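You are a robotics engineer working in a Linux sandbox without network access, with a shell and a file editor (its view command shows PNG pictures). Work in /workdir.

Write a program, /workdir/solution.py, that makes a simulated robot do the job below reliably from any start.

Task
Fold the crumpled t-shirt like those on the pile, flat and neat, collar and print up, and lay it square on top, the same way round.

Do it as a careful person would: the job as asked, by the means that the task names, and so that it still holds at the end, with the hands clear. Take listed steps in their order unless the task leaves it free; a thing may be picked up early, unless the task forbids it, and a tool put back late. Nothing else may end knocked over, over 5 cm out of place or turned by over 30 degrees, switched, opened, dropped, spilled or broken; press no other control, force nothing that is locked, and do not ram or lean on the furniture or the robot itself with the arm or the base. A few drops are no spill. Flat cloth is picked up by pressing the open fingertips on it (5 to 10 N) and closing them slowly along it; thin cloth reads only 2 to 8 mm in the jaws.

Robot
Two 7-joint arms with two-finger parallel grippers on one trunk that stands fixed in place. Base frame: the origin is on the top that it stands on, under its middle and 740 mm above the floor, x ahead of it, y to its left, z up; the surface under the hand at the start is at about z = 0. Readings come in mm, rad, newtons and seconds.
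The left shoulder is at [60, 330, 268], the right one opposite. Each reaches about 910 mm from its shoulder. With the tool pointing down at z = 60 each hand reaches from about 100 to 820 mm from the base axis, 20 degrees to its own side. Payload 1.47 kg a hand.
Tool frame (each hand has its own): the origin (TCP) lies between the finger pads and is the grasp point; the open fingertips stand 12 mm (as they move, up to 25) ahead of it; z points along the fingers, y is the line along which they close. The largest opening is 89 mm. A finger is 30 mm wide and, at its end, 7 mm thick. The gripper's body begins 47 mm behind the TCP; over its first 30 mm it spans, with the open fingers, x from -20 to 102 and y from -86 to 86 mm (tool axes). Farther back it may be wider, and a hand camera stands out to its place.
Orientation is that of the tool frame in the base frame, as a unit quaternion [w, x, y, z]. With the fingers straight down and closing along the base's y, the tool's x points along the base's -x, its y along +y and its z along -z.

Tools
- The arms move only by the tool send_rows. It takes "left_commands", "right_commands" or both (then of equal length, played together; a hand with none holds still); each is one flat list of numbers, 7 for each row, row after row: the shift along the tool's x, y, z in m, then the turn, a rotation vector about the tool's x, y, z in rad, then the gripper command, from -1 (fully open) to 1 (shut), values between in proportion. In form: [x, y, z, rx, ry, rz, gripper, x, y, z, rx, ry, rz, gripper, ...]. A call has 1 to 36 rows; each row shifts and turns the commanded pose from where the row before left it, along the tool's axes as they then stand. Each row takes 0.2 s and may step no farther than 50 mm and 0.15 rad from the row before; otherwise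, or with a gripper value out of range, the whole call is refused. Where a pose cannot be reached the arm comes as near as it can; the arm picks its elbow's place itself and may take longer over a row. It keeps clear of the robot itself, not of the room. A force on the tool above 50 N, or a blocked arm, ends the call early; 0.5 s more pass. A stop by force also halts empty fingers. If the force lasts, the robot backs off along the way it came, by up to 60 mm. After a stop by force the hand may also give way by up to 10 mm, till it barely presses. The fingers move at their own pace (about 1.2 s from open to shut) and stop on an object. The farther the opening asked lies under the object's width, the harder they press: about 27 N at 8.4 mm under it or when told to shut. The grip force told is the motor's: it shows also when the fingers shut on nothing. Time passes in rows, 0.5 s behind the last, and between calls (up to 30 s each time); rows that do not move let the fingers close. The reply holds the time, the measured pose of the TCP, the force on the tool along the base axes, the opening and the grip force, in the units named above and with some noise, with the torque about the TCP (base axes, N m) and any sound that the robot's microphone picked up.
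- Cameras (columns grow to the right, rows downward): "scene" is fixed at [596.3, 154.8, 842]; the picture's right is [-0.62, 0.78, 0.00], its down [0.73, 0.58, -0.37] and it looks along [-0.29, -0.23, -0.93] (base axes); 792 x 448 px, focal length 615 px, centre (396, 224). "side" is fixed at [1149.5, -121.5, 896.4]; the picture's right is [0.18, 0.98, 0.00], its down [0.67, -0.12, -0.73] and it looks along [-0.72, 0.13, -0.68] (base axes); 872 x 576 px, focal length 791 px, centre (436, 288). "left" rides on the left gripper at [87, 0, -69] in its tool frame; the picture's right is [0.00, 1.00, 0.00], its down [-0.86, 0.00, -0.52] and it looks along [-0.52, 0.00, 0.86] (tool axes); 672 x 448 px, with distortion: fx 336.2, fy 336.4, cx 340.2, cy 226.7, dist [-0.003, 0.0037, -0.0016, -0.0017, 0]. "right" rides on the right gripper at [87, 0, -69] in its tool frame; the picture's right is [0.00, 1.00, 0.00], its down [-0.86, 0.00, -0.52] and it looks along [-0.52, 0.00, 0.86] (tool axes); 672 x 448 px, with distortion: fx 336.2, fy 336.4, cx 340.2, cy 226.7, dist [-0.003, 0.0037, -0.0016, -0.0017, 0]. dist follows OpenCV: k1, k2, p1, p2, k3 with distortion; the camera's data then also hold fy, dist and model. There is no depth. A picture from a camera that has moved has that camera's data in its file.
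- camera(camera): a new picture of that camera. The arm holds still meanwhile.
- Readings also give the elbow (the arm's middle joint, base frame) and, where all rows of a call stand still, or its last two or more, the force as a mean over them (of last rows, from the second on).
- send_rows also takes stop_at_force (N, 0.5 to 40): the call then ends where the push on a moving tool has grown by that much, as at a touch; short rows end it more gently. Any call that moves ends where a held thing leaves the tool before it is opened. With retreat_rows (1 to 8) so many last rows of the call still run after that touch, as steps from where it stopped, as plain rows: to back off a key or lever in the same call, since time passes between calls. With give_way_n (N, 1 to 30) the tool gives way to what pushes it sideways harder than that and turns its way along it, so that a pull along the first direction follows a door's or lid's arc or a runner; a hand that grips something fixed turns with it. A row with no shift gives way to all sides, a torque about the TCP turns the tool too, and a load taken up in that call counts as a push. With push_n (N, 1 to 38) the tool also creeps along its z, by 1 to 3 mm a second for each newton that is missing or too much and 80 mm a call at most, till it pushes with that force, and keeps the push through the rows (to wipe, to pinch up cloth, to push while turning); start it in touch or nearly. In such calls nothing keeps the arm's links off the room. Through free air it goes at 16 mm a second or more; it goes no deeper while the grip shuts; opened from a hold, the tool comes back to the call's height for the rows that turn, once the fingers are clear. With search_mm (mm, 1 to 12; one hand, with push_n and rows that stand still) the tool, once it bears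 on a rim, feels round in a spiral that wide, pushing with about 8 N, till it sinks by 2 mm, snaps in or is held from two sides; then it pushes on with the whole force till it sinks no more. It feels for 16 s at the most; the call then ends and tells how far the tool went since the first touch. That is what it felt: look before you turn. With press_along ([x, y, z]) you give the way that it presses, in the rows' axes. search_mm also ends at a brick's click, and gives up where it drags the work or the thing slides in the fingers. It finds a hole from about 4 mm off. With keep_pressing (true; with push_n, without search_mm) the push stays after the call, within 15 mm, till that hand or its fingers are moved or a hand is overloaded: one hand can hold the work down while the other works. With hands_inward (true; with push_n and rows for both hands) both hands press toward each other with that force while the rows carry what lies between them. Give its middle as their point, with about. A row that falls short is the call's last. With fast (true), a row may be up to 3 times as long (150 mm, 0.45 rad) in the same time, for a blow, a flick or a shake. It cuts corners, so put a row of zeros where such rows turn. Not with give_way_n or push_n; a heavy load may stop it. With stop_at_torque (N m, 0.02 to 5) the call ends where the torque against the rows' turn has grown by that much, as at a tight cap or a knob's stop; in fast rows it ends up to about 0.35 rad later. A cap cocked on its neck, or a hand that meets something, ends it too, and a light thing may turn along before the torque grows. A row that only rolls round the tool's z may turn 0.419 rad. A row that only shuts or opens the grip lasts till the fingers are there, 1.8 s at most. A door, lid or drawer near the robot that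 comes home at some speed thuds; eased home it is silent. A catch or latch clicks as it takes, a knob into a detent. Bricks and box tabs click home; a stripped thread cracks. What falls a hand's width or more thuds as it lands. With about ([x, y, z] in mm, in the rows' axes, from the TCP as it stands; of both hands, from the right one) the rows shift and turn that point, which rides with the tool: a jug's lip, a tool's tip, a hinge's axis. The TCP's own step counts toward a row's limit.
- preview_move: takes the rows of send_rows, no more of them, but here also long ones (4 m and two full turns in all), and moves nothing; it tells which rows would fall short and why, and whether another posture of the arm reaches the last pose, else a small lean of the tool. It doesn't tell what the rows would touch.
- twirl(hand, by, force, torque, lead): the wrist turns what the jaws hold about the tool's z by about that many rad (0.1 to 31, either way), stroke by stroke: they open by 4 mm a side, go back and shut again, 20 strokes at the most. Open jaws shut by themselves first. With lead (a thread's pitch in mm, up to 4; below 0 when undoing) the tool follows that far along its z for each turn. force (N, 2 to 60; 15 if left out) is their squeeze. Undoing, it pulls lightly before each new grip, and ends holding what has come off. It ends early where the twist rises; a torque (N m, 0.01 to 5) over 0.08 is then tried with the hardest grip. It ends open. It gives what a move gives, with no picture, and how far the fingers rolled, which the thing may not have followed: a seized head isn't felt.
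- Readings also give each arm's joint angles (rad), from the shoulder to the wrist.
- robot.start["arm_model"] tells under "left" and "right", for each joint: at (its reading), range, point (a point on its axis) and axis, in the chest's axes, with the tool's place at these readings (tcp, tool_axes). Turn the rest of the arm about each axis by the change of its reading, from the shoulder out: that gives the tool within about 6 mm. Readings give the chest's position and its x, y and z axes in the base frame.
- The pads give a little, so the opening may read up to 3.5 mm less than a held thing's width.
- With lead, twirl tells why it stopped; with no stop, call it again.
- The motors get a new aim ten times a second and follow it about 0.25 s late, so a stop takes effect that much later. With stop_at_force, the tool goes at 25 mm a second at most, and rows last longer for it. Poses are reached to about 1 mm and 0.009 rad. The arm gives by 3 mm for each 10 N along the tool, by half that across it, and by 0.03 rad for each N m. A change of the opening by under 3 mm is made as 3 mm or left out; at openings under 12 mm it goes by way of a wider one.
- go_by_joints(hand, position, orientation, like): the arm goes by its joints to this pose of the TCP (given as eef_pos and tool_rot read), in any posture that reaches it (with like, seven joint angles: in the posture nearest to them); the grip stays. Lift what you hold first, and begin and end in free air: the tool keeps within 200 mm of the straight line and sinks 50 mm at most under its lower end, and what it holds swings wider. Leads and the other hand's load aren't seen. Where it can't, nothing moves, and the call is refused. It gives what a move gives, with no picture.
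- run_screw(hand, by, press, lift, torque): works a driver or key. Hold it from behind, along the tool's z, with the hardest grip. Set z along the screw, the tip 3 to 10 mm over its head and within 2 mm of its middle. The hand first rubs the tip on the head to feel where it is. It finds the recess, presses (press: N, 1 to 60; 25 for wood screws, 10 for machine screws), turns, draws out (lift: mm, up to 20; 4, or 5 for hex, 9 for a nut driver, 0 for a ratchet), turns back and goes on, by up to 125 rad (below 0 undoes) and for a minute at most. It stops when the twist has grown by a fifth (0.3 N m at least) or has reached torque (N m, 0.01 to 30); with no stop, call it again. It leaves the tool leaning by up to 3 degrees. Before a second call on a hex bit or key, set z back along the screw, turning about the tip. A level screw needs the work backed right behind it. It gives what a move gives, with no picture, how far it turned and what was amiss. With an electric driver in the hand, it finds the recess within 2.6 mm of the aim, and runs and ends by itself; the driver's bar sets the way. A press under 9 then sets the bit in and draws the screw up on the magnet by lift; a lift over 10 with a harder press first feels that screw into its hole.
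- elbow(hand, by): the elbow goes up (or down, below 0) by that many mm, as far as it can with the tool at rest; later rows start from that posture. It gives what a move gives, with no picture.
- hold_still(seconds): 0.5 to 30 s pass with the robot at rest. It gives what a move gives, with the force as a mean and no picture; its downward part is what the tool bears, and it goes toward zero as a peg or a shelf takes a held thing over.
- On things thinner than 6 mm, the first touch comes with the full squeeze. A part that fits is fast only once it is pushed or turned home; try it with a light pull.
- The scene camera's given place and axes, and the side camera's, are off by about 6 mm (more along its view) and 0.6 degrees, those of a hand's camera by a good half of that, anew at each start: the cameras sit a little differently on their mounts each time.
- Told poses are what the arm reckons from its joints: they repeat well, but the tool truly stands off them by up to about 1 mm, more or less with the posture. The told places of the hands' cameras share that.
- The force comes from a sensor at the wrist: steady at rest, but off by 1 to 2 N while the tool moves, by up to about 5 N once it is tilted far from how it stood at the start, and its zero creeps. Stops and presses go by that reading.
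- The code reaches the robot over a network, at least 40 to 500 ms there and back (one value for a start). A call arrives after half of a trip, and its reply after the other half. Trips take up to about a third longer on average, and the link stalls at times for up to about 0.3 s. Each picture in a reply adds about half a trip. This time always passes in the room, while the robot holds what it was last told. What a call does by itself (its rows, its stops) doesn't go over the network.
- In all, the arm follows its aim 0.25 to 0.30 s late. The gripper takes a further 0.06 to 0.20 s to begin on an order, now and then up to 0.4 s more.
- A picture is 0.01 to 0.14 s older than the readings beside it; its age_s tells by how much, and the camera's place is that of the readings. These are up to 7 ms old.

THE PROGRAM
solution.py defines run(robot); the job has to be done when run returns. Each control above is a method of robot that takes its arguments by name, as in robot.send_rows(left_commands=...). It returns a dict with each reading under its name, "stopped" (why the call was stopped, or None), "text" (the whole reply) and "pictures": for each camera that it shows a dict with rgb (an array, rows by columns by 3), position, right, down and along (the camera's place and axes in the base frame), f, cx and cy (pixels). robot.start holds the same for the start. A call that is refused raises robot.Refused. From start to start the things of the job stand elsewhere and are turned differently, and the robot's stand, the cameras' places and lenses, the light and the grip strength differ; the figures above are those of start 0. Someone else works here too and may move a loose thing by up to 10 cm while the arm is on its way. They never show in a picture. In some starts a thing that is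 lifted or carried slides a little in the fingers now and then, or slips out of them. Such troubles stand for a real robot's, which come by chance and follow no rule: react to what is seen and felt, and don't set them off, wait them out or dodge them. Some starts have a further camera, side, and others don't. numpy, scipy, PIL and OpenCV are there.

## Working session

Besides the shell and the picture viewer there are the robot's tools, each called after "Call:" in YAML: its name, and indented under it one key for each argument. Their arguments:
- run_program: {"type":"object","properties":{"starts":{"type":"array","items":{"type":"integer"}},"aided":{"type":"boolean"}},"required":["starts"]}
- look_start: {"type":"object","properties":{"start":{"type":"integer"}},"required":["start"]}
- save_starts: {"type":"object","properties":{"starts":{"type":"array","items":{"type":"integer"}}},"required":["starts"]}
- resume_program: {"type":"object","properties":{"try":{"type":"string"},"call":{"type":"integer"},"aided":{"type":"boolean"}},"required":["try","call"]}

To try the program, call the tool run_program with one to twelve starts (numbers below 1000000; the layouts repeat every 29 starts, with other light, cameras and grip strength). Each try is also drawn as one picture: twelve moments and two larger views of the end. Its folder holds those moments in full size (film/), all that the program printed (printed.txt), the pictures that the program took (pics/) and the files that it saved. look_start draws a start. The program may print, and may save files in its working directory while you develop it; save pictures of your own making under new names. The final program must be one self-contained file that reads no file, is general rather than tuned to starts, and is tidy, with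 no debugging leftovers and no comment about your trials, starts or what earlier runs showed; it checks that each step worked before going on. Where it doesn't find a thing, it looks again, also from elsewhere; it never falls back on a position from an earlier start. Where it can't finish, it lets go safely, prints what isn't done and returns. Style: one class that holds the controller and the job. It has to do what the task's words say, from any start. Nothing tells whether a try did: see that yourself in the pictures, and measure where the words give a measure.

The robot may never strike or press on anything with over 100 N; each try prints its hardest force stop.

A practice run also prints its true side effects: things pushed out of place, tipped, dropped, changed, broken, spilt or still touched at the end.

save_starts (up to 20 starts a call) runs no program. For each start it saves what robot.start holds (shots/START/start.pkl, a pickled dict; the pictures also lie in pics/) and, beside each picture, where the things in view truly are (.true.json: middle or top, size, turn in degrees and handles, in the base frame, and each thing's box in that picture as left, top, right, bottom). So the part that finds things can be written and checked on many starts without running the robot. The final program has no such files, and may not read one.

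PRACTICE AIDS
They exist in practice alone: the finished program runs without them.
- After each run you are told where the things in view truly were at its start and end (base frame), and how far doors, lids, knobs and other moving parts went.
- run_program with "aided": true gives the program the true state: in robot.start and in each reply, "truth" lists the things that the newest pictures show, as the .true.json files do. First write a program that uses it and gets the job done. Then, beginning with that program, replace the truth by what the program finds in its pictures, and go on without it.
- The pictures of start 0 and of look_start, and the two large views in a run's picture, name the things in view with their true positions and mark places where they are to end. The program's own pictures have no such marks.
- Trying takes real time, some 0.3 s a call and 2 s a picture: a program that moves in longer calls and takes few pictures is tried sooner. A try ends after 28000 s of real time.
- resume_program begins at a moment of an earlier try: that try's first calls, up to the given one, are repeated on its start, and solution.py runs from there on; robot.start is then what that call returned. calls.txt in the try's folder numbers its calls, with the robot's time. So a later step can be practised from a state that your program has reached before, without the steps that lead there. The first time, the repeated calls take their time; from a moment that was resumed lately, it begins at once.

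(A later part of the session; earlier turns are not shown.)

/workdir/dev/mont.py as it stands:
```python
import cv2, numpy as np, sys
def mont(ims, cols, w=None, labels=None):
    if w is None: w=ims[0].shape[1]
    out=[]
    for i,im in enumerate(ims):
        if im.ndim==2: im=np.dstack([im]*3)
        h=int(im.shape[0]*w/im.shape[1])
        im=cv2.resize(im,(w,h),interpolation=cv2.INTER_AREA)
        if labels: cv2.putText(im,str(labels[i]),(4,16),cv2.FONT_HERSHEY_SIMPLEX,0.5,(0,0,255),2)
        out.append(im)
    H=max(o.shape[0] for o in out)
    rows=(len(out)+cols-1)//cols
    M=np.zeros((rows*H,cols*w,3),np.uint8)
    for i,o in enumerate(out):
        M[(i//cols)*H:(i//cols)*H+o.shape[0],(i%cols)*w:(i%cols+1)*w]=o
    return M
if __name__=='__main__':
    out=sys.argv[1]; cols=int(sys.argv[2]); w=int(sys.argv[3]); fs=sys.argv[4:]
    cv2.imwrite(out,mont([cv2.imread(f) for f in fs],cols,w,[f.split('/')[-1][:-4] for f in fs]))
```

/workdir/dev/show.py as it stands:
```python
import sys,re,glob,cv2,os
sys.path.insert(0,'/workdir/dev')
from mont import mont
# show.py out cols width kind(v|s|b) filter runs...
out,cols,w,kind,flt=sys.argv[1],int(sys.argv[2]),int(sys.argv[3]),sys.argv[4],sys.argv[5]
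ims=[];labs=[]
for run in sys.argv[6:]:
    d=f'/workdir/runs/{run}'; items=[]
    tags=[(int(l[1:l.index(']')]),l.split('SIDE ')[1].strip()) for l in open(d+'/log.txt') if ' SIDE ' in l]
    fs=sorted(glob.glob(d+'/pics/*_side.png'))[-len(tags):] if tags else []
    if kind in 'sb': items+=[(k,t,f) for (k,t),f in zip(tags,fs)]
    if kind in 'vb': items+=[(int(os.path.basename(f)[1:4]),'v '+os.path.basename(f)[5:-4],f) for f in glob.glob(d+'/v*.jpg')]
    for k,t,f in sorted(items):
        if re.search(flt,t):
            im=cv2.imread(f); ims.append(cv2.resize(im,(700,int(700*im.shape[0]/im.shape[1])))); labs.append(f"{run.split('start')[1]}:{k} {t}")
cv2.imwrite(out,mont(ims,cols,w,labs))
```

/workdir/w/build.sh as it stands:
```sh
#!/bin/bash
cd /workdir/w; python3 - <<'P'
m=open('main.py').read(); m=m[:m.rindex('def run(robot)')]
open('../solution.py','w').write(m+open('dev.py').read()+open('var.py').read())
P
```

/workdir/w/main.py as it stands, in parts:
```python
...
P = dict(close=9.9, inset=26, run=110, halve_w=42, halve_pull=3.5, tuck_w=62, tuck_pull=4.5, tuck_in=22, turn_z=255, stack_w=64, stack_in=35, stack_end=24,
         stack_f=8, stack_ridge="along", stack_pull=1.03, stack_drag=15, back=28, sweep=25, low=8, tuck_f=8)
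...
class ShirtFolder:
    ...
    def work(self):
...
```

```bash
cd /workdir/w; for n in 6 21 3 19; do echo "#### $n"; grep -E "HELD|STRETCH|FAILED|=====|PINCH|PLAN" mock/$n/log.txt | cut -c1-200 | tail -22; done; tail -32 mock/3/log.txt | cut -c1-260 | head -24; python3 ../dev/mont.py /tmp/a.png 6 320 $(ls mock/6/v*.jpg | tail -3) $(ls mock/21/v*.jpg | tail -3) $(ls mock/19/v*.jpg | tail -6) $(ls mock/1/v*.jpg | tail -6) $(ls mock/7/v*.jpg | tail -6)
```

```text
#### 6
[21] t=52 w=8    PLAN [7.6, [(54, 54), '-176.0deg']]
[21] t=52 w=8    PLAN [7.7, [(708, 258), '-2.0deg']]
[28] t=62 w=10 PINCH {'l': (572, 33)} [-176.2] {}
[30] t=67 w=10    HELD {'right': [[-170, 36]], 'left': [[-280, 541]]}
[32] t=75 w=11    STRETCH 534.5
[32] t=75 w=11    PLAN [330.4, [(54, 90), '-168.0deg']]
[32] t=75 w=11    PLAN [26.4, [(792, 36), '-40.0deg']]
[39] t=88 w=13 PINCH {'l': (243, 108)} [8.2] {}
[41] t=93 w=14    HELD {'right': [[-170, 36]], 'left': [[238, 0]]}
[43] t=99 w=15    STRETCH 427.6
[43] t=99 w=15    PLAN [60.6, [(474, 144), '-12.0deg']]
[47] t=106 w=16 ===== change_hands
[47] t=106 w=16    PLAN [199.1, [(342, 114), '90.0deg']]
[47] t=106 w=16    PLAN [20.8, [(336, 156), '108.0deg']]
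[54] t=121 w=18 PINCH {'l': (194, 77), 'r': (508, 180)} [{'l': -29.4, 'r': -114.3}] {}
[56] t=130 w=18    HELD {'left': [[-204, 0], [-204, 36]], 'right': [[204, 36]]}
[58] t=138 w=19    STRETCH 427.7
[65] t=150 w=21 ===== halve
[68] t=152 w=22    PLAN [3.6, [(318, 54), '-26.0deg']]
[68] t=152 w=22 PINCH {'l': (510, 373), 'r': (399, -60)} [75.7, {'l': (312, 302), 'r': (119, -94)}] {'opening': 42}
[74] t=165 w=23 FAILED a pinch stays empty
[74] t=165 w=23 ===== recover
#### 21
[21] t=53 w=8    STRETCH 730.0
[21] t=53 w=9    PLAN [7.9, [(54, -84), '-178.0deg']]
[21] t=53 w=9    PLAN [7.6, [(768, 156), '-14.0deg']]
[28] t=64 w=10 PINCH {'l': (241, 200)} [-12.8] {}
[30] t=69 w=11    HELD {'right': [[-322, 505]], 'left': [[170, 613]]}
[32] t=77 w=12    STRETCH 524.9
[32] t=77 w=12    PLAN [58.1, [(90, -276), '-138.0deg']]
[32] t=77 w=12    PLAN [26.7, [(792, 0), '-40.0deg']]
[39] t=90 w=14 PINCH {'l': (203, 200)} [14.0] {}
[41] t=97 w=15    HELD {'right': [[-322, 505]], 'left': [[-204, 0]]}
[43] t=107 w=16    STRETCH 540.2
[43] t=107 w=16    PLAN [28.6, [(792, -42), '40.0deg']]
[43] t=107 w=16    PLAN [338.8, [(48, -108), '168.0deg']]
[50] t=120 w=18 PINCH {'r': (222, -156)} [-10.4] {}
[52] t=125 w=19    HELD {'left': [[-204, 0]], 'right': [[204, 36]]}
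[54] t=131 w=19    STRETCH 427.6
[54] t=131 w=19    PLAN [50.8, [(474, -108), '16.0deg']]
[61] t=142 w=21 ===== halve
[64] t=145 w=22    PLAN [2.3, [(324, -96), '22.0deg']]
[64] t=145 w=22 PINCH {'l': (428, 74), 'r': (523, -369)} [102.1, {'l': (136, 65), 'r': (301, -343)}] {'opening': 42}
[70] t=159 w=24 FAILED a pinch stays empty
[70] t=159 w=24 ===== recover
#### 3
[45] t=106 w=14    STRETCH 434.3
[45] t=106 w=14    PLAN [42.6, [(480, 102), '-16.0deg']]
[52] t=118 w=16 ===== halve
[55] t=121 w=17    PLAN [0.8, [(372, 78), '-20.0deg']]
[55] t=121 w=17 PINCH {'l': (504, 277), 'r': (345, -134)} [68.9, {'l': (340, 324), 'r': (190, -90)}] {'opening': 42}
[57] t=126 w=17    HELD {'left': [[-238, 288], [-204, 288]], 'right': [[238, 361], [238, 324], [204, 361]]}
[59] t=130 w=18    STRETCH 503.1
[63] t=139 w=19 ===== tuck
[66] t=142 w=20    PLAN [1.5, [(384, 48), '-124.0deg']]
[66] t=142 w=20    PLAN [1.2, [(366, 30), '136.0deg']]
[66] t=142 w=20    PLAN [0.8, [(342, 48), '-120.0deg']]
[66] t=142 w=20    PLAN [1.4, [(378, 48), '136.0deg']]
[66] t=142 w=20 PINCH {'l': (229, -33), 'r': (493, -146)} [-23.2, {'l': (304, 204), 'r': (161, -44)}] {'opening': 62, 'force': 8, 'thickness': 12}
[68] t=149 w=21    HELD {'left': [[170, 324], [170, 288]], 'right': [[136, 649], [204, 36]]}
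[70] t=152 w=21    STRETCH 315.1
[74] t=165 w=23 ===== stack
[79] t=171 w=24 PINCH {'l': (349, 173), 'r': (471, 74)} [{'l': -39.1, 'r': -39.1}, {'l': (841, 250), 'r': (703, 176)}] {'opening': 64, 'force': 8, 'thickness': 22}
[82] t=181 w=24    HELD {'left': [[-204, 288], [238, 324], [136, 324], [136, 361]], 'right': [[-68, 361], [-34, 252], [-68, 252], [0, 252]]}
[99] t=199 w=26 ===== inspect
[106] t=204 w=26 FAILED a hand fell short of its goal
[106] t=204 w=26 ===== recover
[115] t=210 w=26 FAILED a hand fell short of its goal
#### 19
[54] t=131 w=18    PLAN [113.0, [(174, 282), '178.0deg']]
[54] t=131 w=18    PLAN [143.3, [(810, -90), '-2.0deg']]
[61] t=141 w=19 PINCH {'l': (660, 190)} [-140.2] {}
[63] t=146 w=20    HELD {'right': [[-238, 180]], 'left': [[204, 0]]}
[65] t=153 w=20    STRETCH 495.6
[65] t=153 w=21    PLAN [18.3, [(750, 90), '48.0deg']]
[65] t=153 w=21    PLAN [210.8, [(144, 258), '128.0deg']]
[72] t=167 w=23 PINCH {'r': (284, -267)} [8.0] {}
[74] t=172 w=23    HELD {'left': [[204, 0]], 'right': [[280, 577]]}
[76] t=181 w=25    STRETCH 604.8
[76] t=181 w=25    PLAN [65.5, [(162, 300), '136.0deg']]
[76] t=181 w=25    PLAN [151.6, [(810, -90), '-2.0deg']]
[83] t=192 w=27 PINCH {'l': (457, -131)} [145.4] {}
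[85] t=198 w=27    HELD {'right': [[280, 577]], 'left': [[-238, 469]]}
[87] t=206 w=28    STRETCH 553.8
[87] t=206 w=28    PLAN [38.9, [(804, -30), '38.0deg']]
[87] t=206 w=28    PLAN [331.1, [(168, 270), '128.0deg']]
[94] t=220 w=31 PINCH {'r': (194, -109)} [-12.1] {}
[96] t=225 w=31    HELD {'left': [[-238, 469]], 'right': [[-204, 36]]}
[96] t=225 w=31 FAILED the corners of the hem are not found
[96] t=225 w=31 FAILED the corners of the hem are not found
[96] t=225 w=31 ===== recover
    ~~~~~~~~~~~~^^^^^^^^^^^^^^^^
  File "../solution.py", line 252, in move
    raise RuntimeError("a hand fell short of its goal")
RuntimeError: a hand fell short of its goal

During handling of the above exception, another exception occurred:

Traceback (most recent call last):
  File "../solution.py", line 1065, in run
    MAIN(x)
    ~~~~^^^
  File "../solution.py", line 1073, in <lambda>
    MAIN = lambda x: x.work()
                     ~~~~~~^^
  File "../solution.py", line 908, in work
    self.recover()
    ~~~~~~~~~~~~^^
  File "../solution.py", line 1036, in method
    result = getattr(ShirtFolder, name)(self, *a, **k)
  File "../solution.py", line 920, in recover
    self.look(400 + 0j)
    ~~~~~~~~~^^^^^^^^^^
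  File "../solution.py", line 412, in look
    self.move({h: [states[h][k]] for h in hands}, rest=1, slack=200)
```

View /tmp/a.png

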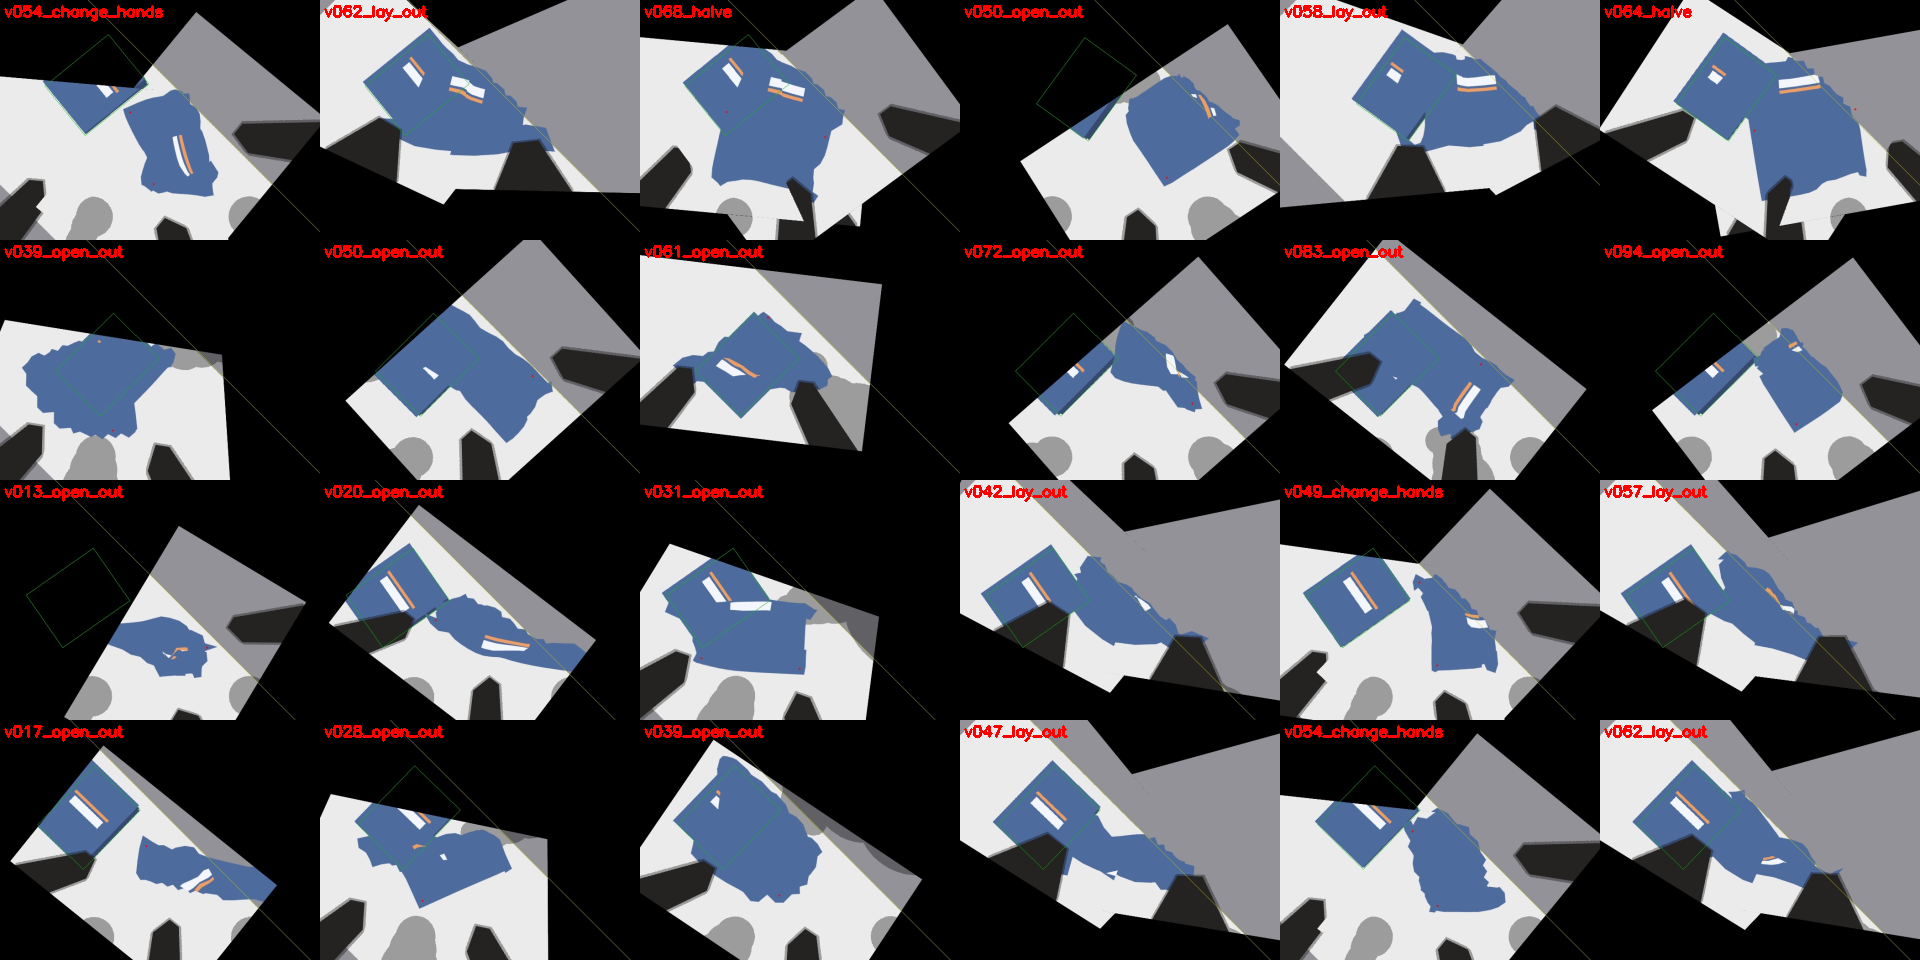

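```bash
cd /workdir/w; cat > var.py <<'E'

VARIANTS = {}
P["limit"] = 9
PATIENCE = 60
def MAIN(x):
    print("wall start", time.time() % 10000)
    try: x.work()
    except TimeoutError: pass
    print("wall end", time.time() % 10000)
E
./build.sh
```

```text
(no output)
```

Call:
run_program:
  starts: [8]
  aided: true

```text
start 8: the program ran to its end; ended at 13 s after 5 calls; force stops 0; side effects: wj tee is still touched; picture: runs/013_start8/film.png
truly, at the start (base frame, mm): blue work t-shirt middle [414.0, -42.0, 37.0], its own corners (two of the hem, then the upper outer ends) [[488.0, -119.0, 2.0], [385.0, -60.0, 2.0], [342.0, -170.0, 1.0], [485.0, -66.0, 1.0]], the middle of its top edge [279.0, 20.0, 2.0], 14% lying open; folded blue t-shirt middle [634.0, 277.0, 29.0], turned 33.0 degrees; folded blue t-shirt middle [637.0, 283.0, 9.0], turned 31.0 degrees
truly, at the end (base frame, mm): blue work t-shirt middle [414.0, -42.0, 29.0], its own corners (two of the hem, then the upper outer ends) [[488.0, -119.0, 2.0], [387.0, -62.0, 1.0], [339.0, -170.0, 1.0], [485.0, -66.0, 1.0]], the middle of its top edge [279.0, 19.0, 2.0], 14% lying open; folded blue t-shirt middle [634.0, 277.0, 29.0], turned 33.0 degrees; folded blue t-shirt middle [637.0, 283.0, 9.0], turned 31.0 degrees
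variant {}
wall start 6147.4760954380035
wall end 6169.380464315414
clock 13.2 stage open_out None
```

Call:
run_program:
  starts: [10]
  aided: true

```text
start 10: the program ran to its end; ended at 13 s after 5 calls; force stops 0; side effects: wj tee is still touched; picture: runs/014_start10/film.png
truly, at the start (base frame, mm): blue work t-shirt middle [337.0, 7.0, 37.0], its own corners (two of the hem, then the upper outer ends) [[444.0, 9.0, 2.0], [331.0, -27.0, 2.0], [382.0, -133.0, 1.0], [403.0, 42.0, 1.0]], the middle of its top edge [201.0, -51.0, 2.0], 15% lying open; folded blue t-shirt middle [575.0, 309.0, 29.0], turned 64.0 degrees; folded blue t-shirt middle [578.0, 318.0, 9.0], turned 61.0 degrees
truly, at the end (base frame, mm): blue work t-shirt middle [337.0, 6.0, 29.0], its own corners (two of the hem, then the upper outer ends) [[444.0, 9.0, 2.0], [333.0, -27.0, 1.0], [381.0, -134.0, 1.0], [403.0, 42.0, 1.0]], the middle of its top edge [201.0, -51.0, 2.0], 14% lying open; folded blue t-shirt middle [575.0, 309.0, 29.0], turned 64.0 degrees; folded blue t-shirt middle [578.0, 318.0, 9.0], turned 61.0 degrees
variant {}
wall start 6246.026713132858
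wall end 6269.433439493179
clock 12.7 stage open_out None
```

```bash
cd /workdir/w; cat > var.py <<'E'

KEY = {0: 596, 1: 342, 2: 458, 3: 722, 4: 419, 5: 586, 6: 533, 7: 372, 8: 610, 9: 188, 10: 456, 11: 441, 12: 319, 13: 218, 14: 593, 16: 520, 17: 663, 18: 165, 19: 469,
       20: 470, 21: 573, 22: 616, 23: 557, 24: 414, 25: 647, 26: 623, 27: 608, 28: 532, 29: 558, 42: 549, 46: 556, 52: 590, 58: 655, 81: 572}
VARIANTS = {}
def vary(starts, **k):
    for n in starts: VARIANTS.setdefault(KEY[n], {}).update(k)
vary((0, 17, 2, 21, 6, 10), close=3.3)
vary((13, 17, 14, 21, 8, 10), inset=34)
vary((13, 2, 5, 19), stack_ridge="across", stack_w=70, stack_end=38, stack_in=30, tuck_w=72)
vary((17, 21, 8, 10), stack_w=84, stack_in=48, back=15)
P["limit"] = 340
PATIENCE = 230
MAIN = lambda x: x.work()
E
./build.sh
```

```text
(no output)
```

Call:
run_program:
  starts: [0,13,17,23,2,14,21,5,6,8,10,19]
  aided: true

```text
start 0: the program ran to its end; ended at 247 s after 88 calls; force stops 0; side effects: none; picture: runs/015_start0/film.png
truly, at the start (base frame, mm): blue work t-shirt middle [550.0, 38.0, 37.0], its own corners (two of the hem, then the upper outer ends) [[642.0, 92.0, 2.0], [561.0, 6.0, 2.0], [657.0, -63.0, 1.0], [590.0, 100.0, 1.0]], the middle of its top edge [458.0, -79.0, 2.0], 14% lying open; folded blue t-shirt middle [494.0, 420.0, 29.0], turned 92.0 degrees
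truly, at the end (base frame, mm): blue work t-shirt middle [525.0, 430.0, 52.0], its own corners (two of the hem, then the upper outer ends) [[379.0, 363.0, 47.0], [346.0, 484.0, 41.0], [483.0, 499.0, 40.0], [472.0, 361.0, 40.0]], the middle of its top edge [375.0, 418.0, 46.0], 31% lying open; folded blue t-shirt middle [494.0, 420.0, 29.0], turned 92.0 degrees
variant {'close': 3.3}
clock 244.9 stage inspect [-117.1, 229.0, 147.5, 128.9]

start 13: the program ran to its end; ended at 316 s after 118 calls; force stops 1, the hardest at 50 N; side effects: none; picture: runs/015_start13/film.png
truly, at the start (base frame, mm): blue work t-shirt middle [485.0, 84.0, 37.0], its own corners (two of the hem, then the upper outer ends) [[562.0, 159.0, 2.0], [503.0, 56.0, 2.0], [613.0, 13.0, 1.0], [509.0, 155.0, 1.0]], the middle of its top edge [424.0, -51.0, 2.0], 14% lying open; folded blue t-shirt middle [416.0, 470.0, 29.0], turned 78.0 degrees; folded blue t-shirt middle [414.0, 477.0, 9.0], turned 76.0 degrees
truly, at the end (base frame, mm): blue work t-shirt middle [438.0, 513.0, 53.0], its own corners (two of the hem, then the upper outer ends) [[205.0, 433.0, 7.0], [279.0, 569.0, 48.0], [368.0, 607.0, 40.0], [464.0, 345.0, 40.0]], the middle of its top edge [309.0, 560.0, 60.0], 30% lying open; folded blue t-shirt middle [416.0, 470.0, 29.0], turned 78.0 degrees
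variant {'inset': 34, 'stack_ridge': 'across', 'stack_w': 70, 'stack_end': 38, 'stack_in': 30, 'tuck_w': 72}
Starting over: a move was stopped: stopped in row 19 (left hand): the force on the tool passed its limit at 50 N (the readings are from after the stop); the commanded pose is now the measured one
clock 314.2 stage inspect [-135.0, 281.0, 160.4, 103.4]

start 17: the program ran to its end; ended at 331 s after 122 calls; force stops 0; side effects: wj tee is still touched; picture: runs/015_start17/film.png
truly, at the start (base frame, mm): blue work t-shirt middle [554.0, 35.0, 37.0], its own corners (two of the hem, then the upper outer ends) [[628.0, 112.0, 2.0], [573.0, 6.0, 2.0], [684.0, -33.0, 1.0], [575.0, 106.0, 1.0]], the middle of its top edge [497.0, -103.0, 2.0], 14% lying open; folded blue t-shirt middle [497.0, 332.0, 29.0], turned 97.0 degrees; folded blue t-shirt middle [492.0, 332.0, 9.0], turned 94.0 degrees
truly, at the end (base frame, mm): blue work t-shirt middle [365.0, -81.0, 91.0], its own corners (two of the hem, then the upper outer ends) [[353.0, 38.0, 346.0], [399.0, 75.0, 13.0], [582.0, -223.0, 1.0], [438.0, -96.0, 16.0]], the middle of its top edge [328.0, -197.0, 1.0], 22% lying open
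variant {'close': 3.3, 'inset': 34, 'stack_w': 84, 'stack_in': 48, 'back': 15}
Starting over: the shirt doesn't come to lie with its print up
Starting over: the shirt doesn't come to lie with its print up
clock 331.0 stage recover None

start 23: the program ran to its end; ended at 260 s after 100 calls; force stops 0; side effects: none; picture: runs/015_start23/film.png
truly, at the start (base frame, mm): blue work t-shirt middle [535.0, -49.0, 37.0], its own corners (two of the hem, then the upper outer ends) [[628.0, 4.0, 2.0], [546.0, -82.0, 2.0], [642.0, -150.0, 1.0], [575.0, 13.0, 1.0]], the middle of its top edge [443.0, -166.0, 2.0], 14% lying open; folded blue t-shirt middle [482.0, 412.0, 29.0], turned 79.0 degrees; folded blue t-shirt middle [479.0, 420.0, 9.0], turned 77.0 degrees
truly, at the end (base frame, mm): blue work t-shirt middle [501.0, 419.0, 50.0], its own corners (two of the hem, then the upper outer ends) [[328.0, 406.0, 59.0], [336.0, 556.0, 29.0], [444.0, 515.0, 45.0], [456.0, 332.0, 45.0]], the middle of its top edge [371.0, 448.0, 64.0], 31% lying open
variant {}
clock 259.0 stage inspect [-115.6, 220.0, 148.3, 125.5]

start 2: the program ran to its end; ended at 242 s after 81 calls; force stops 0; side effects: none; picture: runs/015_start2/film.png
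truly, at the start (base frame, mm): blue work t-shirt middle [558.0, -30.0, 37.0], its own corners (two of the hem, then the upper outer ends) [[636.0, -102.0, 2.0], [530.0, -49.0, 2.0], [493.0, -161.0, 1.0], [629.0, -49.0, 1.0]], the middle of its top edge [419.0, 24.0, 2.0], 14% lying open; folded blue t-shirt middle [717.0, 341.0, 29.0], turned 56.0 degrees
truly, at the end (base frame, mm): blue work t-shirt middle [409.0, 170.0, 14.0], its own corners (two of the hem, then the upper outer ends) [[167.0, 354.0, 46.0], [177.0, 64.0, 25.0], [501.0, -94.0, 11.0], [555.0, 273.0, 6.0]], the middle of its top edge [669.0, 120.0, 2.0], 52% lying open
variant {'close': 3.3, 'stack_ridge': 'across', 'stack_w': 70, 'stack_end': 38, 'stack_in': 30, 'tuck_w': 72}
Starting over: the shirt doesn't lie flat
clock 240.4 stage recover None

start 14: the program ran to its end; ended at 272 s after 100 calls; force stops 0; side effects: none; picture: runs/015_start14/film.png
truly, at the start (base frame, mm): blue work t-shirt middle [474.0, -108.0, 37.0], its own corners (two of the hem, then the upper outer ends) [[559.0, -172.0, 2.0], [448.0, -130.0, 2.0], [423.0, -245.0, 1.0], [547.0, -121.0, 1.0]], the middle of its top edge [331.0, -68.0, 2.0], 14% lying open; folded blue t-shirt middle [665.0, 308.0, 29.0], turned 44.0 degrees; folded blue t-shirt middle [668.0, 319.0, 9.0], turned 42.0 degrees
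truly, at the end (base frame, mm): blue work t-shirt middle [681.0, 310.0, 52.0], its own corners (two of the hem, then the upper outer ends) [[575.0, 337.0, 41.0], [661.0, 380.0, 41.0], [707.0, 422.0, 40.0], [497.0, 214.0, 1.0]], the middle of its top edge [589.0, 490.0, 59.0], 34% lying open
variant {'inset': 34}
clock 270.3 stage inspect [-147.8, 223.0, 129.1, 139.9]

start 21: the program ran to its end; ended at 295 s after 94 calls; force stops 0; side effects: wj tee is still touched; picture: runs/015_start21/film.png
truly, at the start (base frame, mm): blue work t-shirt middle [458.0, -142.0, 37.0], its own corners (two of the hem, then the upper outer ends) [[560.0, -173.0, 2.0], [441.0, -171.0, 2.0], [457.0, -288.0, 1.0], [531.0, -128.0, 1.0]], the middle of its top edge [310.0, -153.0, 2.0], 14% lying open; folded blue t-shirt middle [610.0, 194.0, 29.0], turned 57.0 degrees; folded blue t-shirt middle [608.0, 197.0, 9.0], turned 54.0 degrees
truly, at the end (base frame, mm): blue work t-shirt middle [325.0, -21.0, 120.0], its own corners (two of the hem, then the upper outer ends) [[337.0, -181.0, 38.0], [391.0, -216.0, 1.0], [338.0, 22.0, 1.0], [337.0, 88.0, 251.0]], the middle of its top edge [335.0, 40.0, 207.0], 16% lying open
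variant {'close': 3.3, 'inset': 34, 'stack_w': 84, 'stack_in': 48, 'back': 15}
Starting over: the shirt doesn't come to lie with its print up
clock 295.1 stage recover None

start 5: the program ran to its end; ended at 340 s after 135 calls; force stops 0; side effects: wj tee is still touched; picture: runs/015_start5/film.png
truly, at the start (base frame, mm): blue work t-shirt middle [479.0, -3.0, 37.0], its own corners (two of the hem, then the upper outer ends) [[580.0, -39.0, 2.0], [462.0, -31.0, 2.0], [471.0, -149.0, 1.0], [553.0, 7.0, 1.0]], the middle of its top edge [331.0, -6.0, 2.0], 15% lying open; folded blue t-shirt middle [603.0, 247.0, 29.0], turned 42.0 degrees
truly, at the end (base frame, mm): blue work t-shirt middle [354.0, 13.0, 26.0], its own corners (two of the hem, then the upper outer ends) [[485.0, -29.0, 24.0], [477.0, -142.0, 60.0], [198.0, -23.0, 73.0], [334.0, 82.0, 1.0]], the middle of its top edge [240.0, 165.0, 27.0], 30% lying open; folded blue t-shirt middle [603.0, 247.0, 29.0], turned 42.0 degrees
variant {'stack_ridge': 'across', 'stack_w': 70, 'stack_end': 38, 'stack_in': 30, 'tuck_w': 72}
Starting over: a hand fell short of its goal
Traceback (most recent call last):
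  File "solution.py", line 1065, in run
    MAIN(x)
    ~~~~^^^
  File "solution.py", line 1081, in <lambda>
    MAIN = lambda x: x.work()
                     ~~~~~~^^
  File "solution.py", line 904, in work
    step()
    ~~~~^^
  File "solution.py", line 1036, in method
    result = getattr(ShirtFolder, name)(self, *a, **k)
  File "solution.py", line 781, in lay_out
    self.change_hands()
    ~~~~~~~~~~~~~~~~~^^
  File "solution.py", line 1036, in method
    result = getattr(ShirtFolder, name)(self, *a, **k)
  File "solution.py", line 748, in change_hands
    self.drape(frame, holds, 1, path, 340, floor=0)
    ~~~~~~~~~~^^^^^^^^^^^^^^^^^^^^^^^^^^^^^^^^^^^^^
  File "solution.py", line 608, in drape
    self.carry(ways[1:], step=step, slack=60)
    ~~~~~~~~~~^^^^^^^^^^^^^^^^^^^^^^^^^^^^^^^
  File "solution.py", line 1015, in carry
    super().carry(ways, **k)
    ~~~~~~~~~~~~~^^^^^^^^^^^
  File "solution.py", line 300, in carry
    self.move(paths, **options)
    ~~~~~~~~~^^^^^^^^^^^^^^^^^^
  File "solution.py", line 1005, in move
    super().move(paths, *a, **k)
    ~~~~~~~~~~~~^^^^^^^^^^^^^^^^
  File "solution.py", line 238, in move
    reply = self.call("send_rows", **{h + "_commands": self.rows(h, t) for h, t in part.items()}, **options)
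  File "solution.py", line 949, in call
    if self.now["clock"] > P.get("limit", 1e9): raise TimeoutError("dev limit")
                                                ^^^^^^^^^^^^^^^^^^^^^^^^^^^^^^^
TimeoutError: dev limit

clock 340.4 stage change_hands None

start 6: the program ran to its end; ended at 216 s after 80 calls; force stops 0; side effects: wj tee is still touched; picture: runs/015_start6/film.png
truly, at the start (base frame, mm): blue work t-shirt middle [401.0, 161.0, 37.0], its own corners (two of the hem, then the upper outer ends) [[498.0, 116.0, 2.0], [381.0, 134.0, 2.0], [380.0, 16.0, 1.0], [475.0, 164.0, 1.0]], the middle of its top edge [253.0, 169.0, 2.0], 14% lying open; folded blue t-shirt middle [622.0, 315.0, 29.0], turned 41.0 degrees; folded blue t-shirt middle [628.0, 328.0, 9.0], turned 39.0 degrees
truly, at the end (base frame, mm): blue work t-shirt middle [236.0, 75.0, 36.0], its own corners (two of the hem, then the upper outer ends) [[136.0, -73.0, 4.0], [132.0, -23.0, 9.0], [334.0, 25.0, 1.0], [361.0, 111.0, 8.0]], the middle of its top edge [358.0, 180.0, 89.0], 18% lying open; folded blue t-shirt middle [622.0, 315.0, 29.0], turned 41.0 degrees; folded blue t-shirt middle [628.0, 328.0, 9.0], turned 39.0 degrees
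variant {'close': 3.3}
Starting over: the cloth left the left hand
Starting over: a hand fell short of its goal
Traceback (most recent call last):
  File "solution.py", line 904, in work
    step()
    ~~~~^^
  File "solution.py", line 1036, in method
    result = getattr(ShirtFolder, name)(self, *a, **k)
  File "solution.py", line 767, in lay_out
    span = self.open_out()
  File "solution.py", line 1036, in method
    result = getattr(ShirtFolder, name)(self, *a, **k)
  File "solution.py", line 733, in open_out
    self.pinch({free: corners[0][0]}, corners[0][1])
    ~~~~~~~~~~^^^^^^^^^^^^^^^^^^^^^^^^^^^^^^^^^^^^^^
  File "solution.py", line 998, in pinch
    super().pinch(places, *a, **k)
    ~~~~~~~~~~~~~^^^^^^^^^^^^^^^^^
  File "solution.py", line 339, in pinch
    self.move({h: [state + stance(0j, thickness + self.depth(state[None], wide)[0] + rise, 0) for rise in (65, 10)]
    ~~~~~~~~~^^^^^^^^^^^^^^^^^^^^^^^^^^^^^^^^^^^^^^^^^^^^^^^^^^^^^^^^^^^^^^^^^^^^^^^^^^^^^^^^^^^^^^^^^^^^^^^^^^^^^^
  File "solution.py", line 1005, in move
    super().move(paths, *a, **k)
    ~~~~~~~~~~~~^^^^^^^^^^^^^^^^
  File "solution.py", line 252, in move
    raise RuntimeError("a hand fell short of its goal")
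RuntimeError: a hand fell short of its goal

During handling of the above exception, another exception occurred:

Traceback (most recent call last):
  File "solution.py", line 1065, in run
    MAIN(x)
    ~~~~^^^
  File "solution.py", line 1081, in <lambda>
    MAIN = lambda x: x.work()
                     ~~~~~~^^
  File "solution.py", line 908, in work
    self.recover()
    ~~~~~~~~~~~~^^
  File "solution.py", line 1036, in method
    result = getattr(ShirtFolder, name)(self, *a, **k)
  File "solution.py", line 915, in recover
    self.move({h: [self.state(h) + stance(0j, max(200 - self.tip(h)[2], 0), 0)] for h in HANDS}, slack=200)
    ~~~~~~~~~^^^^^^^^^^^^^^^^^^^^^^^^^^^^^^^^^^^^^^^^^^^^^^^^^^^^^^^^^^^^^^^^^^^^^^^^^^^^^^^^^^^^^^^^^^^^^^
  File "solution.py", line 1005, in move
    super().move(paths, *a, **k)
    ~~~~~~~~~~~~^^^^^^^^^^^^^^^^
  File "solution.py", line 245, in move
    raise RuntimeError("a move was stopped: " + reply["stopped"])
RuntimeError: a move was stopped: stopped in row 2 (left hand): the arm was blocked; the commanded pose is now the measured one

clock 215.7 stage recover None

start 8: the program ran to its end; ended at 231 s after 86 calls; force stops 2, the hardest at 50 N; side effects: wj tee is still touched; picture: runs/015_start8/film.png
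truly, at the start (base frame, mm): blue work t-shirt middle [414.0, -42.0, 37.0], its own corners (two of the hem, then the upper outer ends) [[488.0, -119.0, 2.0], [385.0, -60.0, 2.0], [342.0, -170.0, 1.0], [485.0, -66.0, 1.0]], the middle of its top edge [279.0, 20.0, 2.0], 14% lying open; folded blue t-shirt middle [634.0, 277.0, 29.0], turned 33.0 degrees; folded blue t-shirt middle [637.0, 283.0, 9.0], turned 31.0 degrees
truly, at the end (base frame, mm): blue work t-shirt middle [405.0, 102.0, 210.0], its own corners (two of the hem, then the upper outer ends) [[294.0, 26.0, 144.0], [345.0, 67.0, 157.0], [406.0, 84.0, 77.0], [358.0, 194.0, 141.0]], the middle of its top edge [496.0, 111.0, 36.0], 10% lying open
variant {'inset': 34, 'stack_w': 84, 'stack_in': 48, 'back': 15}
Starting over: the cloth left the left hand
Starting over: a hand fell short of its goal
Starting over: a move was stopped: stopped in row 3 (left hand): the force on the tool passed its limit at 50 N (the readings are from after the stop); the commanded pose is now the measured one
Starting over: a move was stopped: stopped in row 14 (left hand): the force on the tool passed its limit at 50 N (the readings are from after the stop); the commanded pose is now the measured one
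clock 231.2 stage recover None

start 10: the program ran to its end; ended at 106 s after 42 calls; force stops 0; side effects: wj tee is still touched; picture: runs/015_start10/film.png
truly, at the start (base frame, mm): blue work t-shirt middle [337.0, 7.0, 37.0], its own corners (two of the hem, then the upper outer ends) [[444.0, 9.0, 2.0], [331.0, -27.0, 2.0], [382.0, -133.0, 1.0], [403.0, 42.0, 1.0]], the middle of its top edge [201.0, -51.0, 2.0], 15% lying open; folded blue t-shirt middle [575.0, 309.0, 29.0], turned 64.0 degrees; folded blue t-shirt middle [578.0, 318.0, 9.0], turned 61.0 degrees
truly, at the end (base frame, mm): blue work t-shirt middle [621.0, 138.0, 55.0], its own corners (two of the hem, then the upper outer ends) [[716.0, 329.0, 67.0], [657.0, 429.0, 36.0], [443.0, -17.0, 172.0], [497.0, 94.0, 23.0]], the middle of its top edge [520.0, 88.0, 77.0], 26% lying open; folded blue t-shirt middle [575.0, 309.0, 29.0], turned 64.0 degrees; folded blue t-shirt middle [578.0, 318.0, 9.0], turned 61.0 degrees
variant {'close': 3.3, 'inset': 34, 'stack_w': 84, 'stack_in': 48, 'back': 15}
Starting over: a move was stopped: stopped in row 1 (left hand): the arm was blocked (arm near the other arm); the commanded pose is now the measured one
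Traceback (most recent call last):
  File "solution.py", line 1065, in run
    MAIN(x)
    ~~~~^^^
  File "solution.py", line 1081, in <lambda>
    MAIN = lambda x: x.work()
                     ~~~~~~^^
  File "solution.py", line 908, in work
    self.recover()
    ~~~~~~~~~~~~^^
  File "solution.py", line 1036, in method
    result = getattr(ShirtFolder, name)(self, *a, **k)
  File "solution.py", line 918, in recover
    self.unwind(h)
    ~~~~~~~~~~~^^^
  File "solution.py", line 265, in unwind
    self.call("go_by_joints", hand=hand, position=tcp[0].tolist(),
    ~~~~~~~~~^^^^^^^^^^^^^^^^^^^^^^^^^^^^^^^^^^^^^^^^^^^^^^^^^^^^^
  File "solution.py", line 951, in call
    reply = super().call(name, **kw)
  File "solution.py", line 105, in call
    raise RuntimeError(f"{name} was refused: {refusal}") from None
RuntimeError: go_by_joints was refused: it found no way there; nothing moved

clock 105.4 stage recover None

start 19: the program ran to its end; ended at 242 s after 82 calls; force stops 0; side effects: wj tee is still touched; picture: runs/015_start19/film.png
truly, at the start (base frame, mm): blue work t-shirt middle [268.0, -35.0, 37.0], its own corners (two of the hem, then the upper outer ends) [[371.0, -64.0, 2.0], [252.0, -65.0, 2.0], [269.0, -182.0, 1.0], [341.0, -21.0, 1.0]], the middle of its top edge [120.0, -50.0, 2.0], 15% lying open; folded blue t-shirt middle [452.0, 274.0, 29.0], turned 47.0 degrees; folded blue t-shirt middle [453.0, 282.0, 9.0], turned 45.0 degrees
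truly, at the end (base frame, mm): blue work t-shirt middle [344.0, 47.0, 101.0], its own corners (two of the hem, then the upper outer ends) [[321.0, -81.0, 2.0], [403.0, -55.0, 23.0], [560.0, -6.0, 1.0], [286.0, 155.0, 364.0]], the middle of its top edge [276.0, 179.0, 51.0], 20% lying open; folded blue t-shirt middle [449.0, 268.0, 29.0], turned 50.0 degrees; folded blue t-shirt middle [447.0, 273.0, 9.0], turned 48.0 degrees
variant {'stack_ridge': 'across', 'stack_w': 70, 'stack_end': 38, 'stack_in': 30, 'tuck_w': 72}
Starting over: the shirt doesn't come to lie with its print up
clock 241.6 stage recover None
```

```bash
cd /workdir; python3 dev/show.py /tmp/a.png 5 400 b "halve|tuck|stack|inspect" 015_start0 015_start23
```

```text
(no output)
```

View /tmp/a.png

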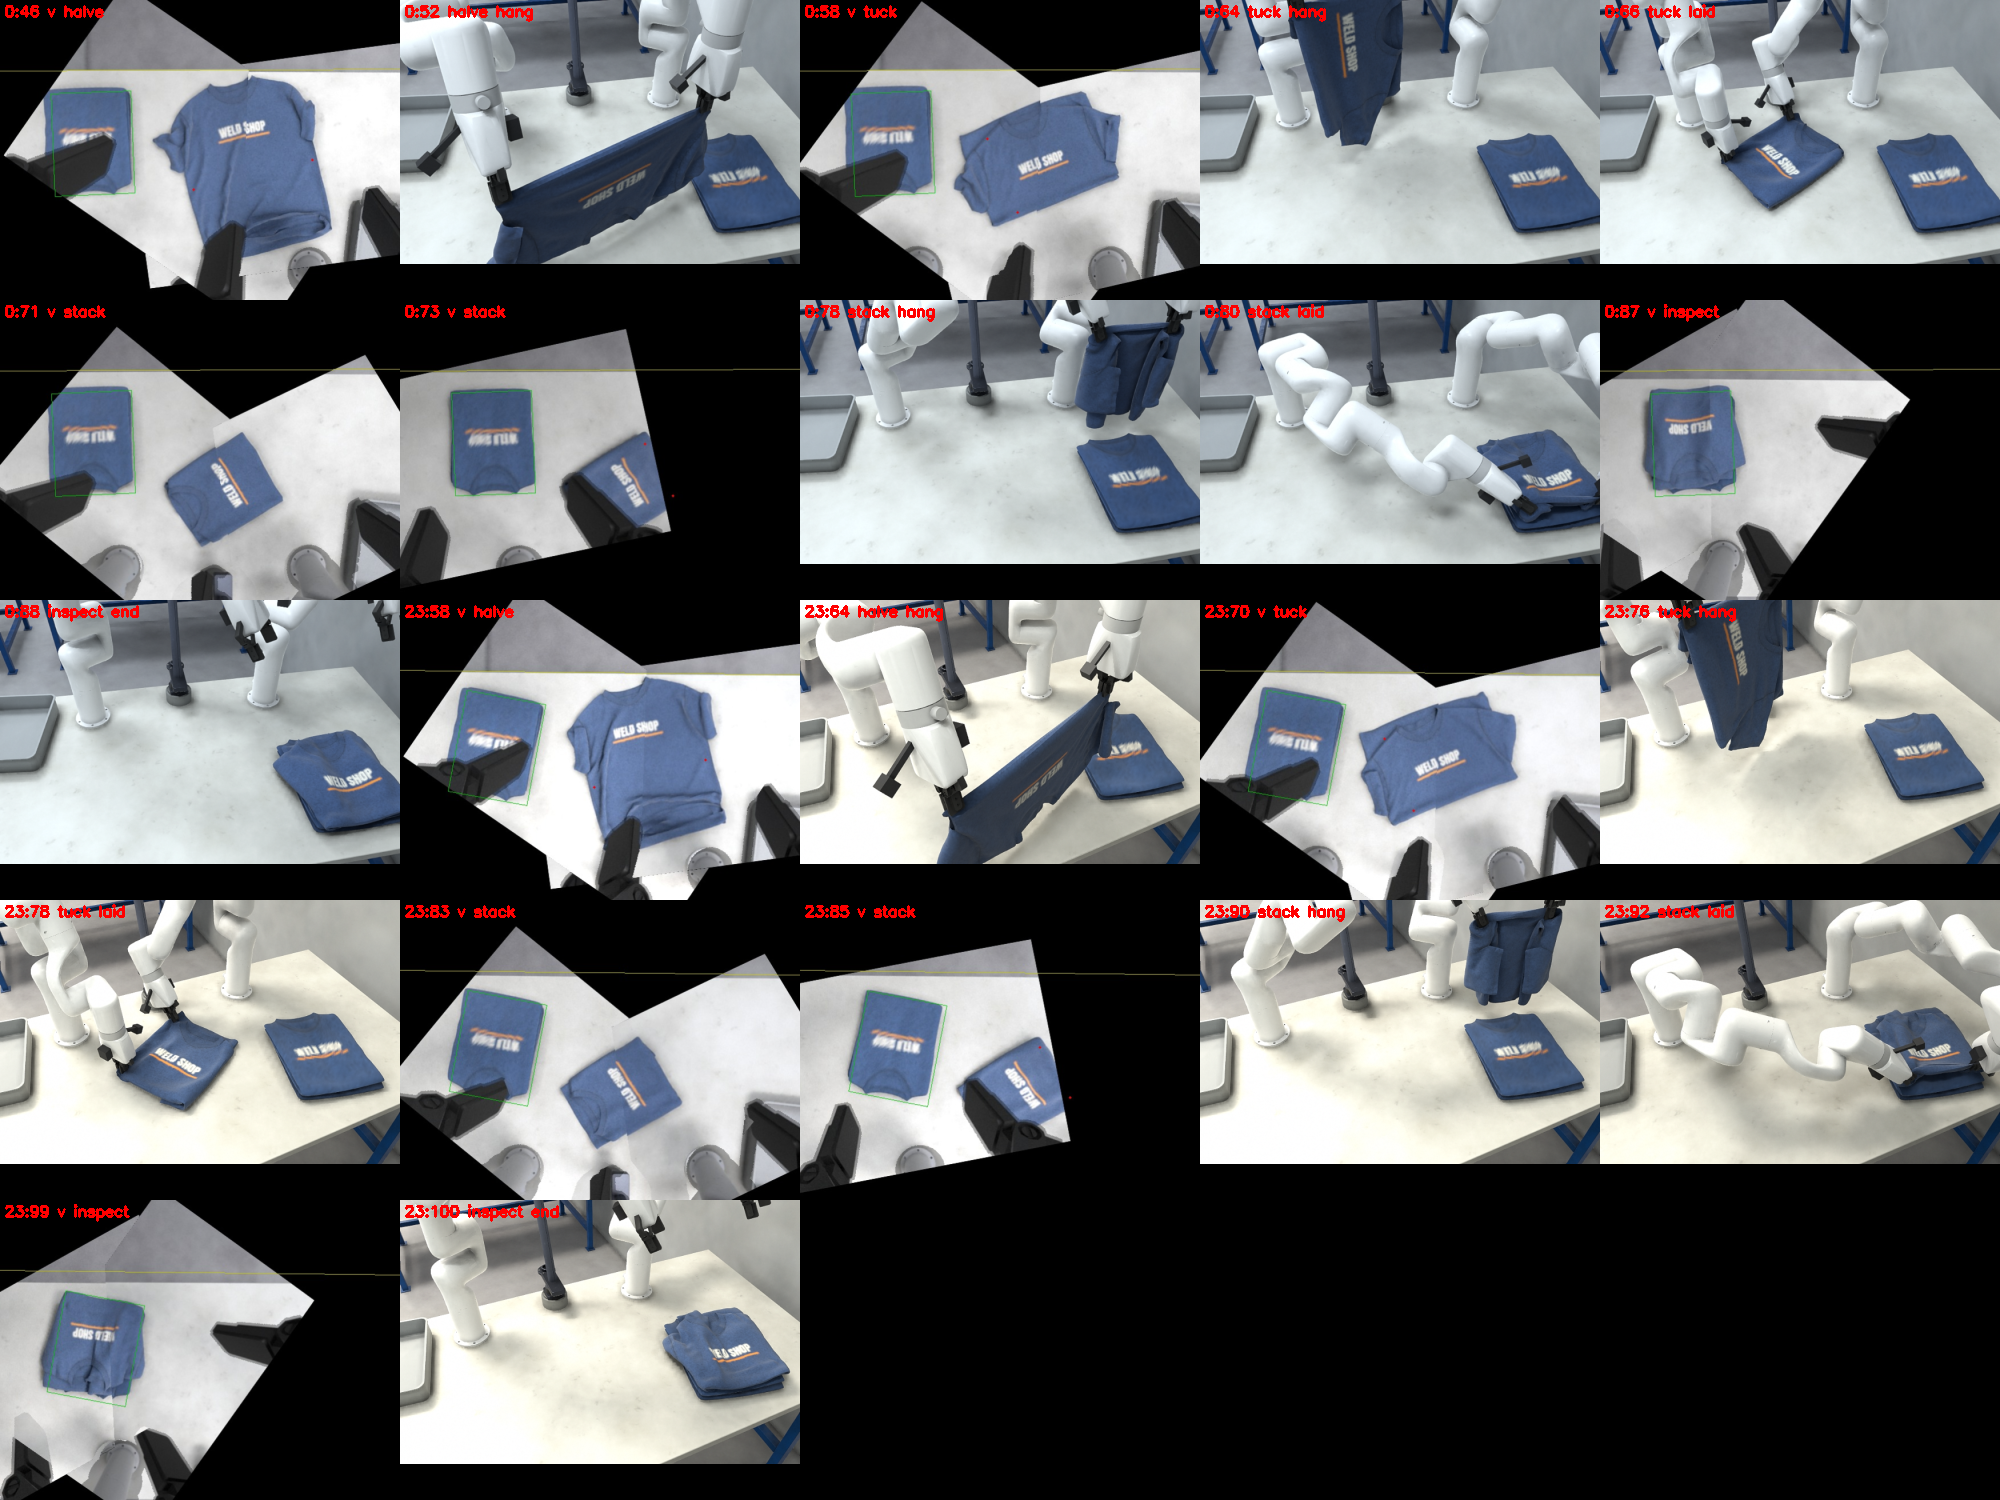

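```bash
cd /workdir; python3 dev/show.py /tmp/a.png 5 400 b "halve|tuck|stack|inspect" 015_start13 015_start14; python3 dev/show.py /tmp/b.png 3 660 s "stack|inspect" 015_start0 015_start23 015_start14
```

```text
(no output)
```

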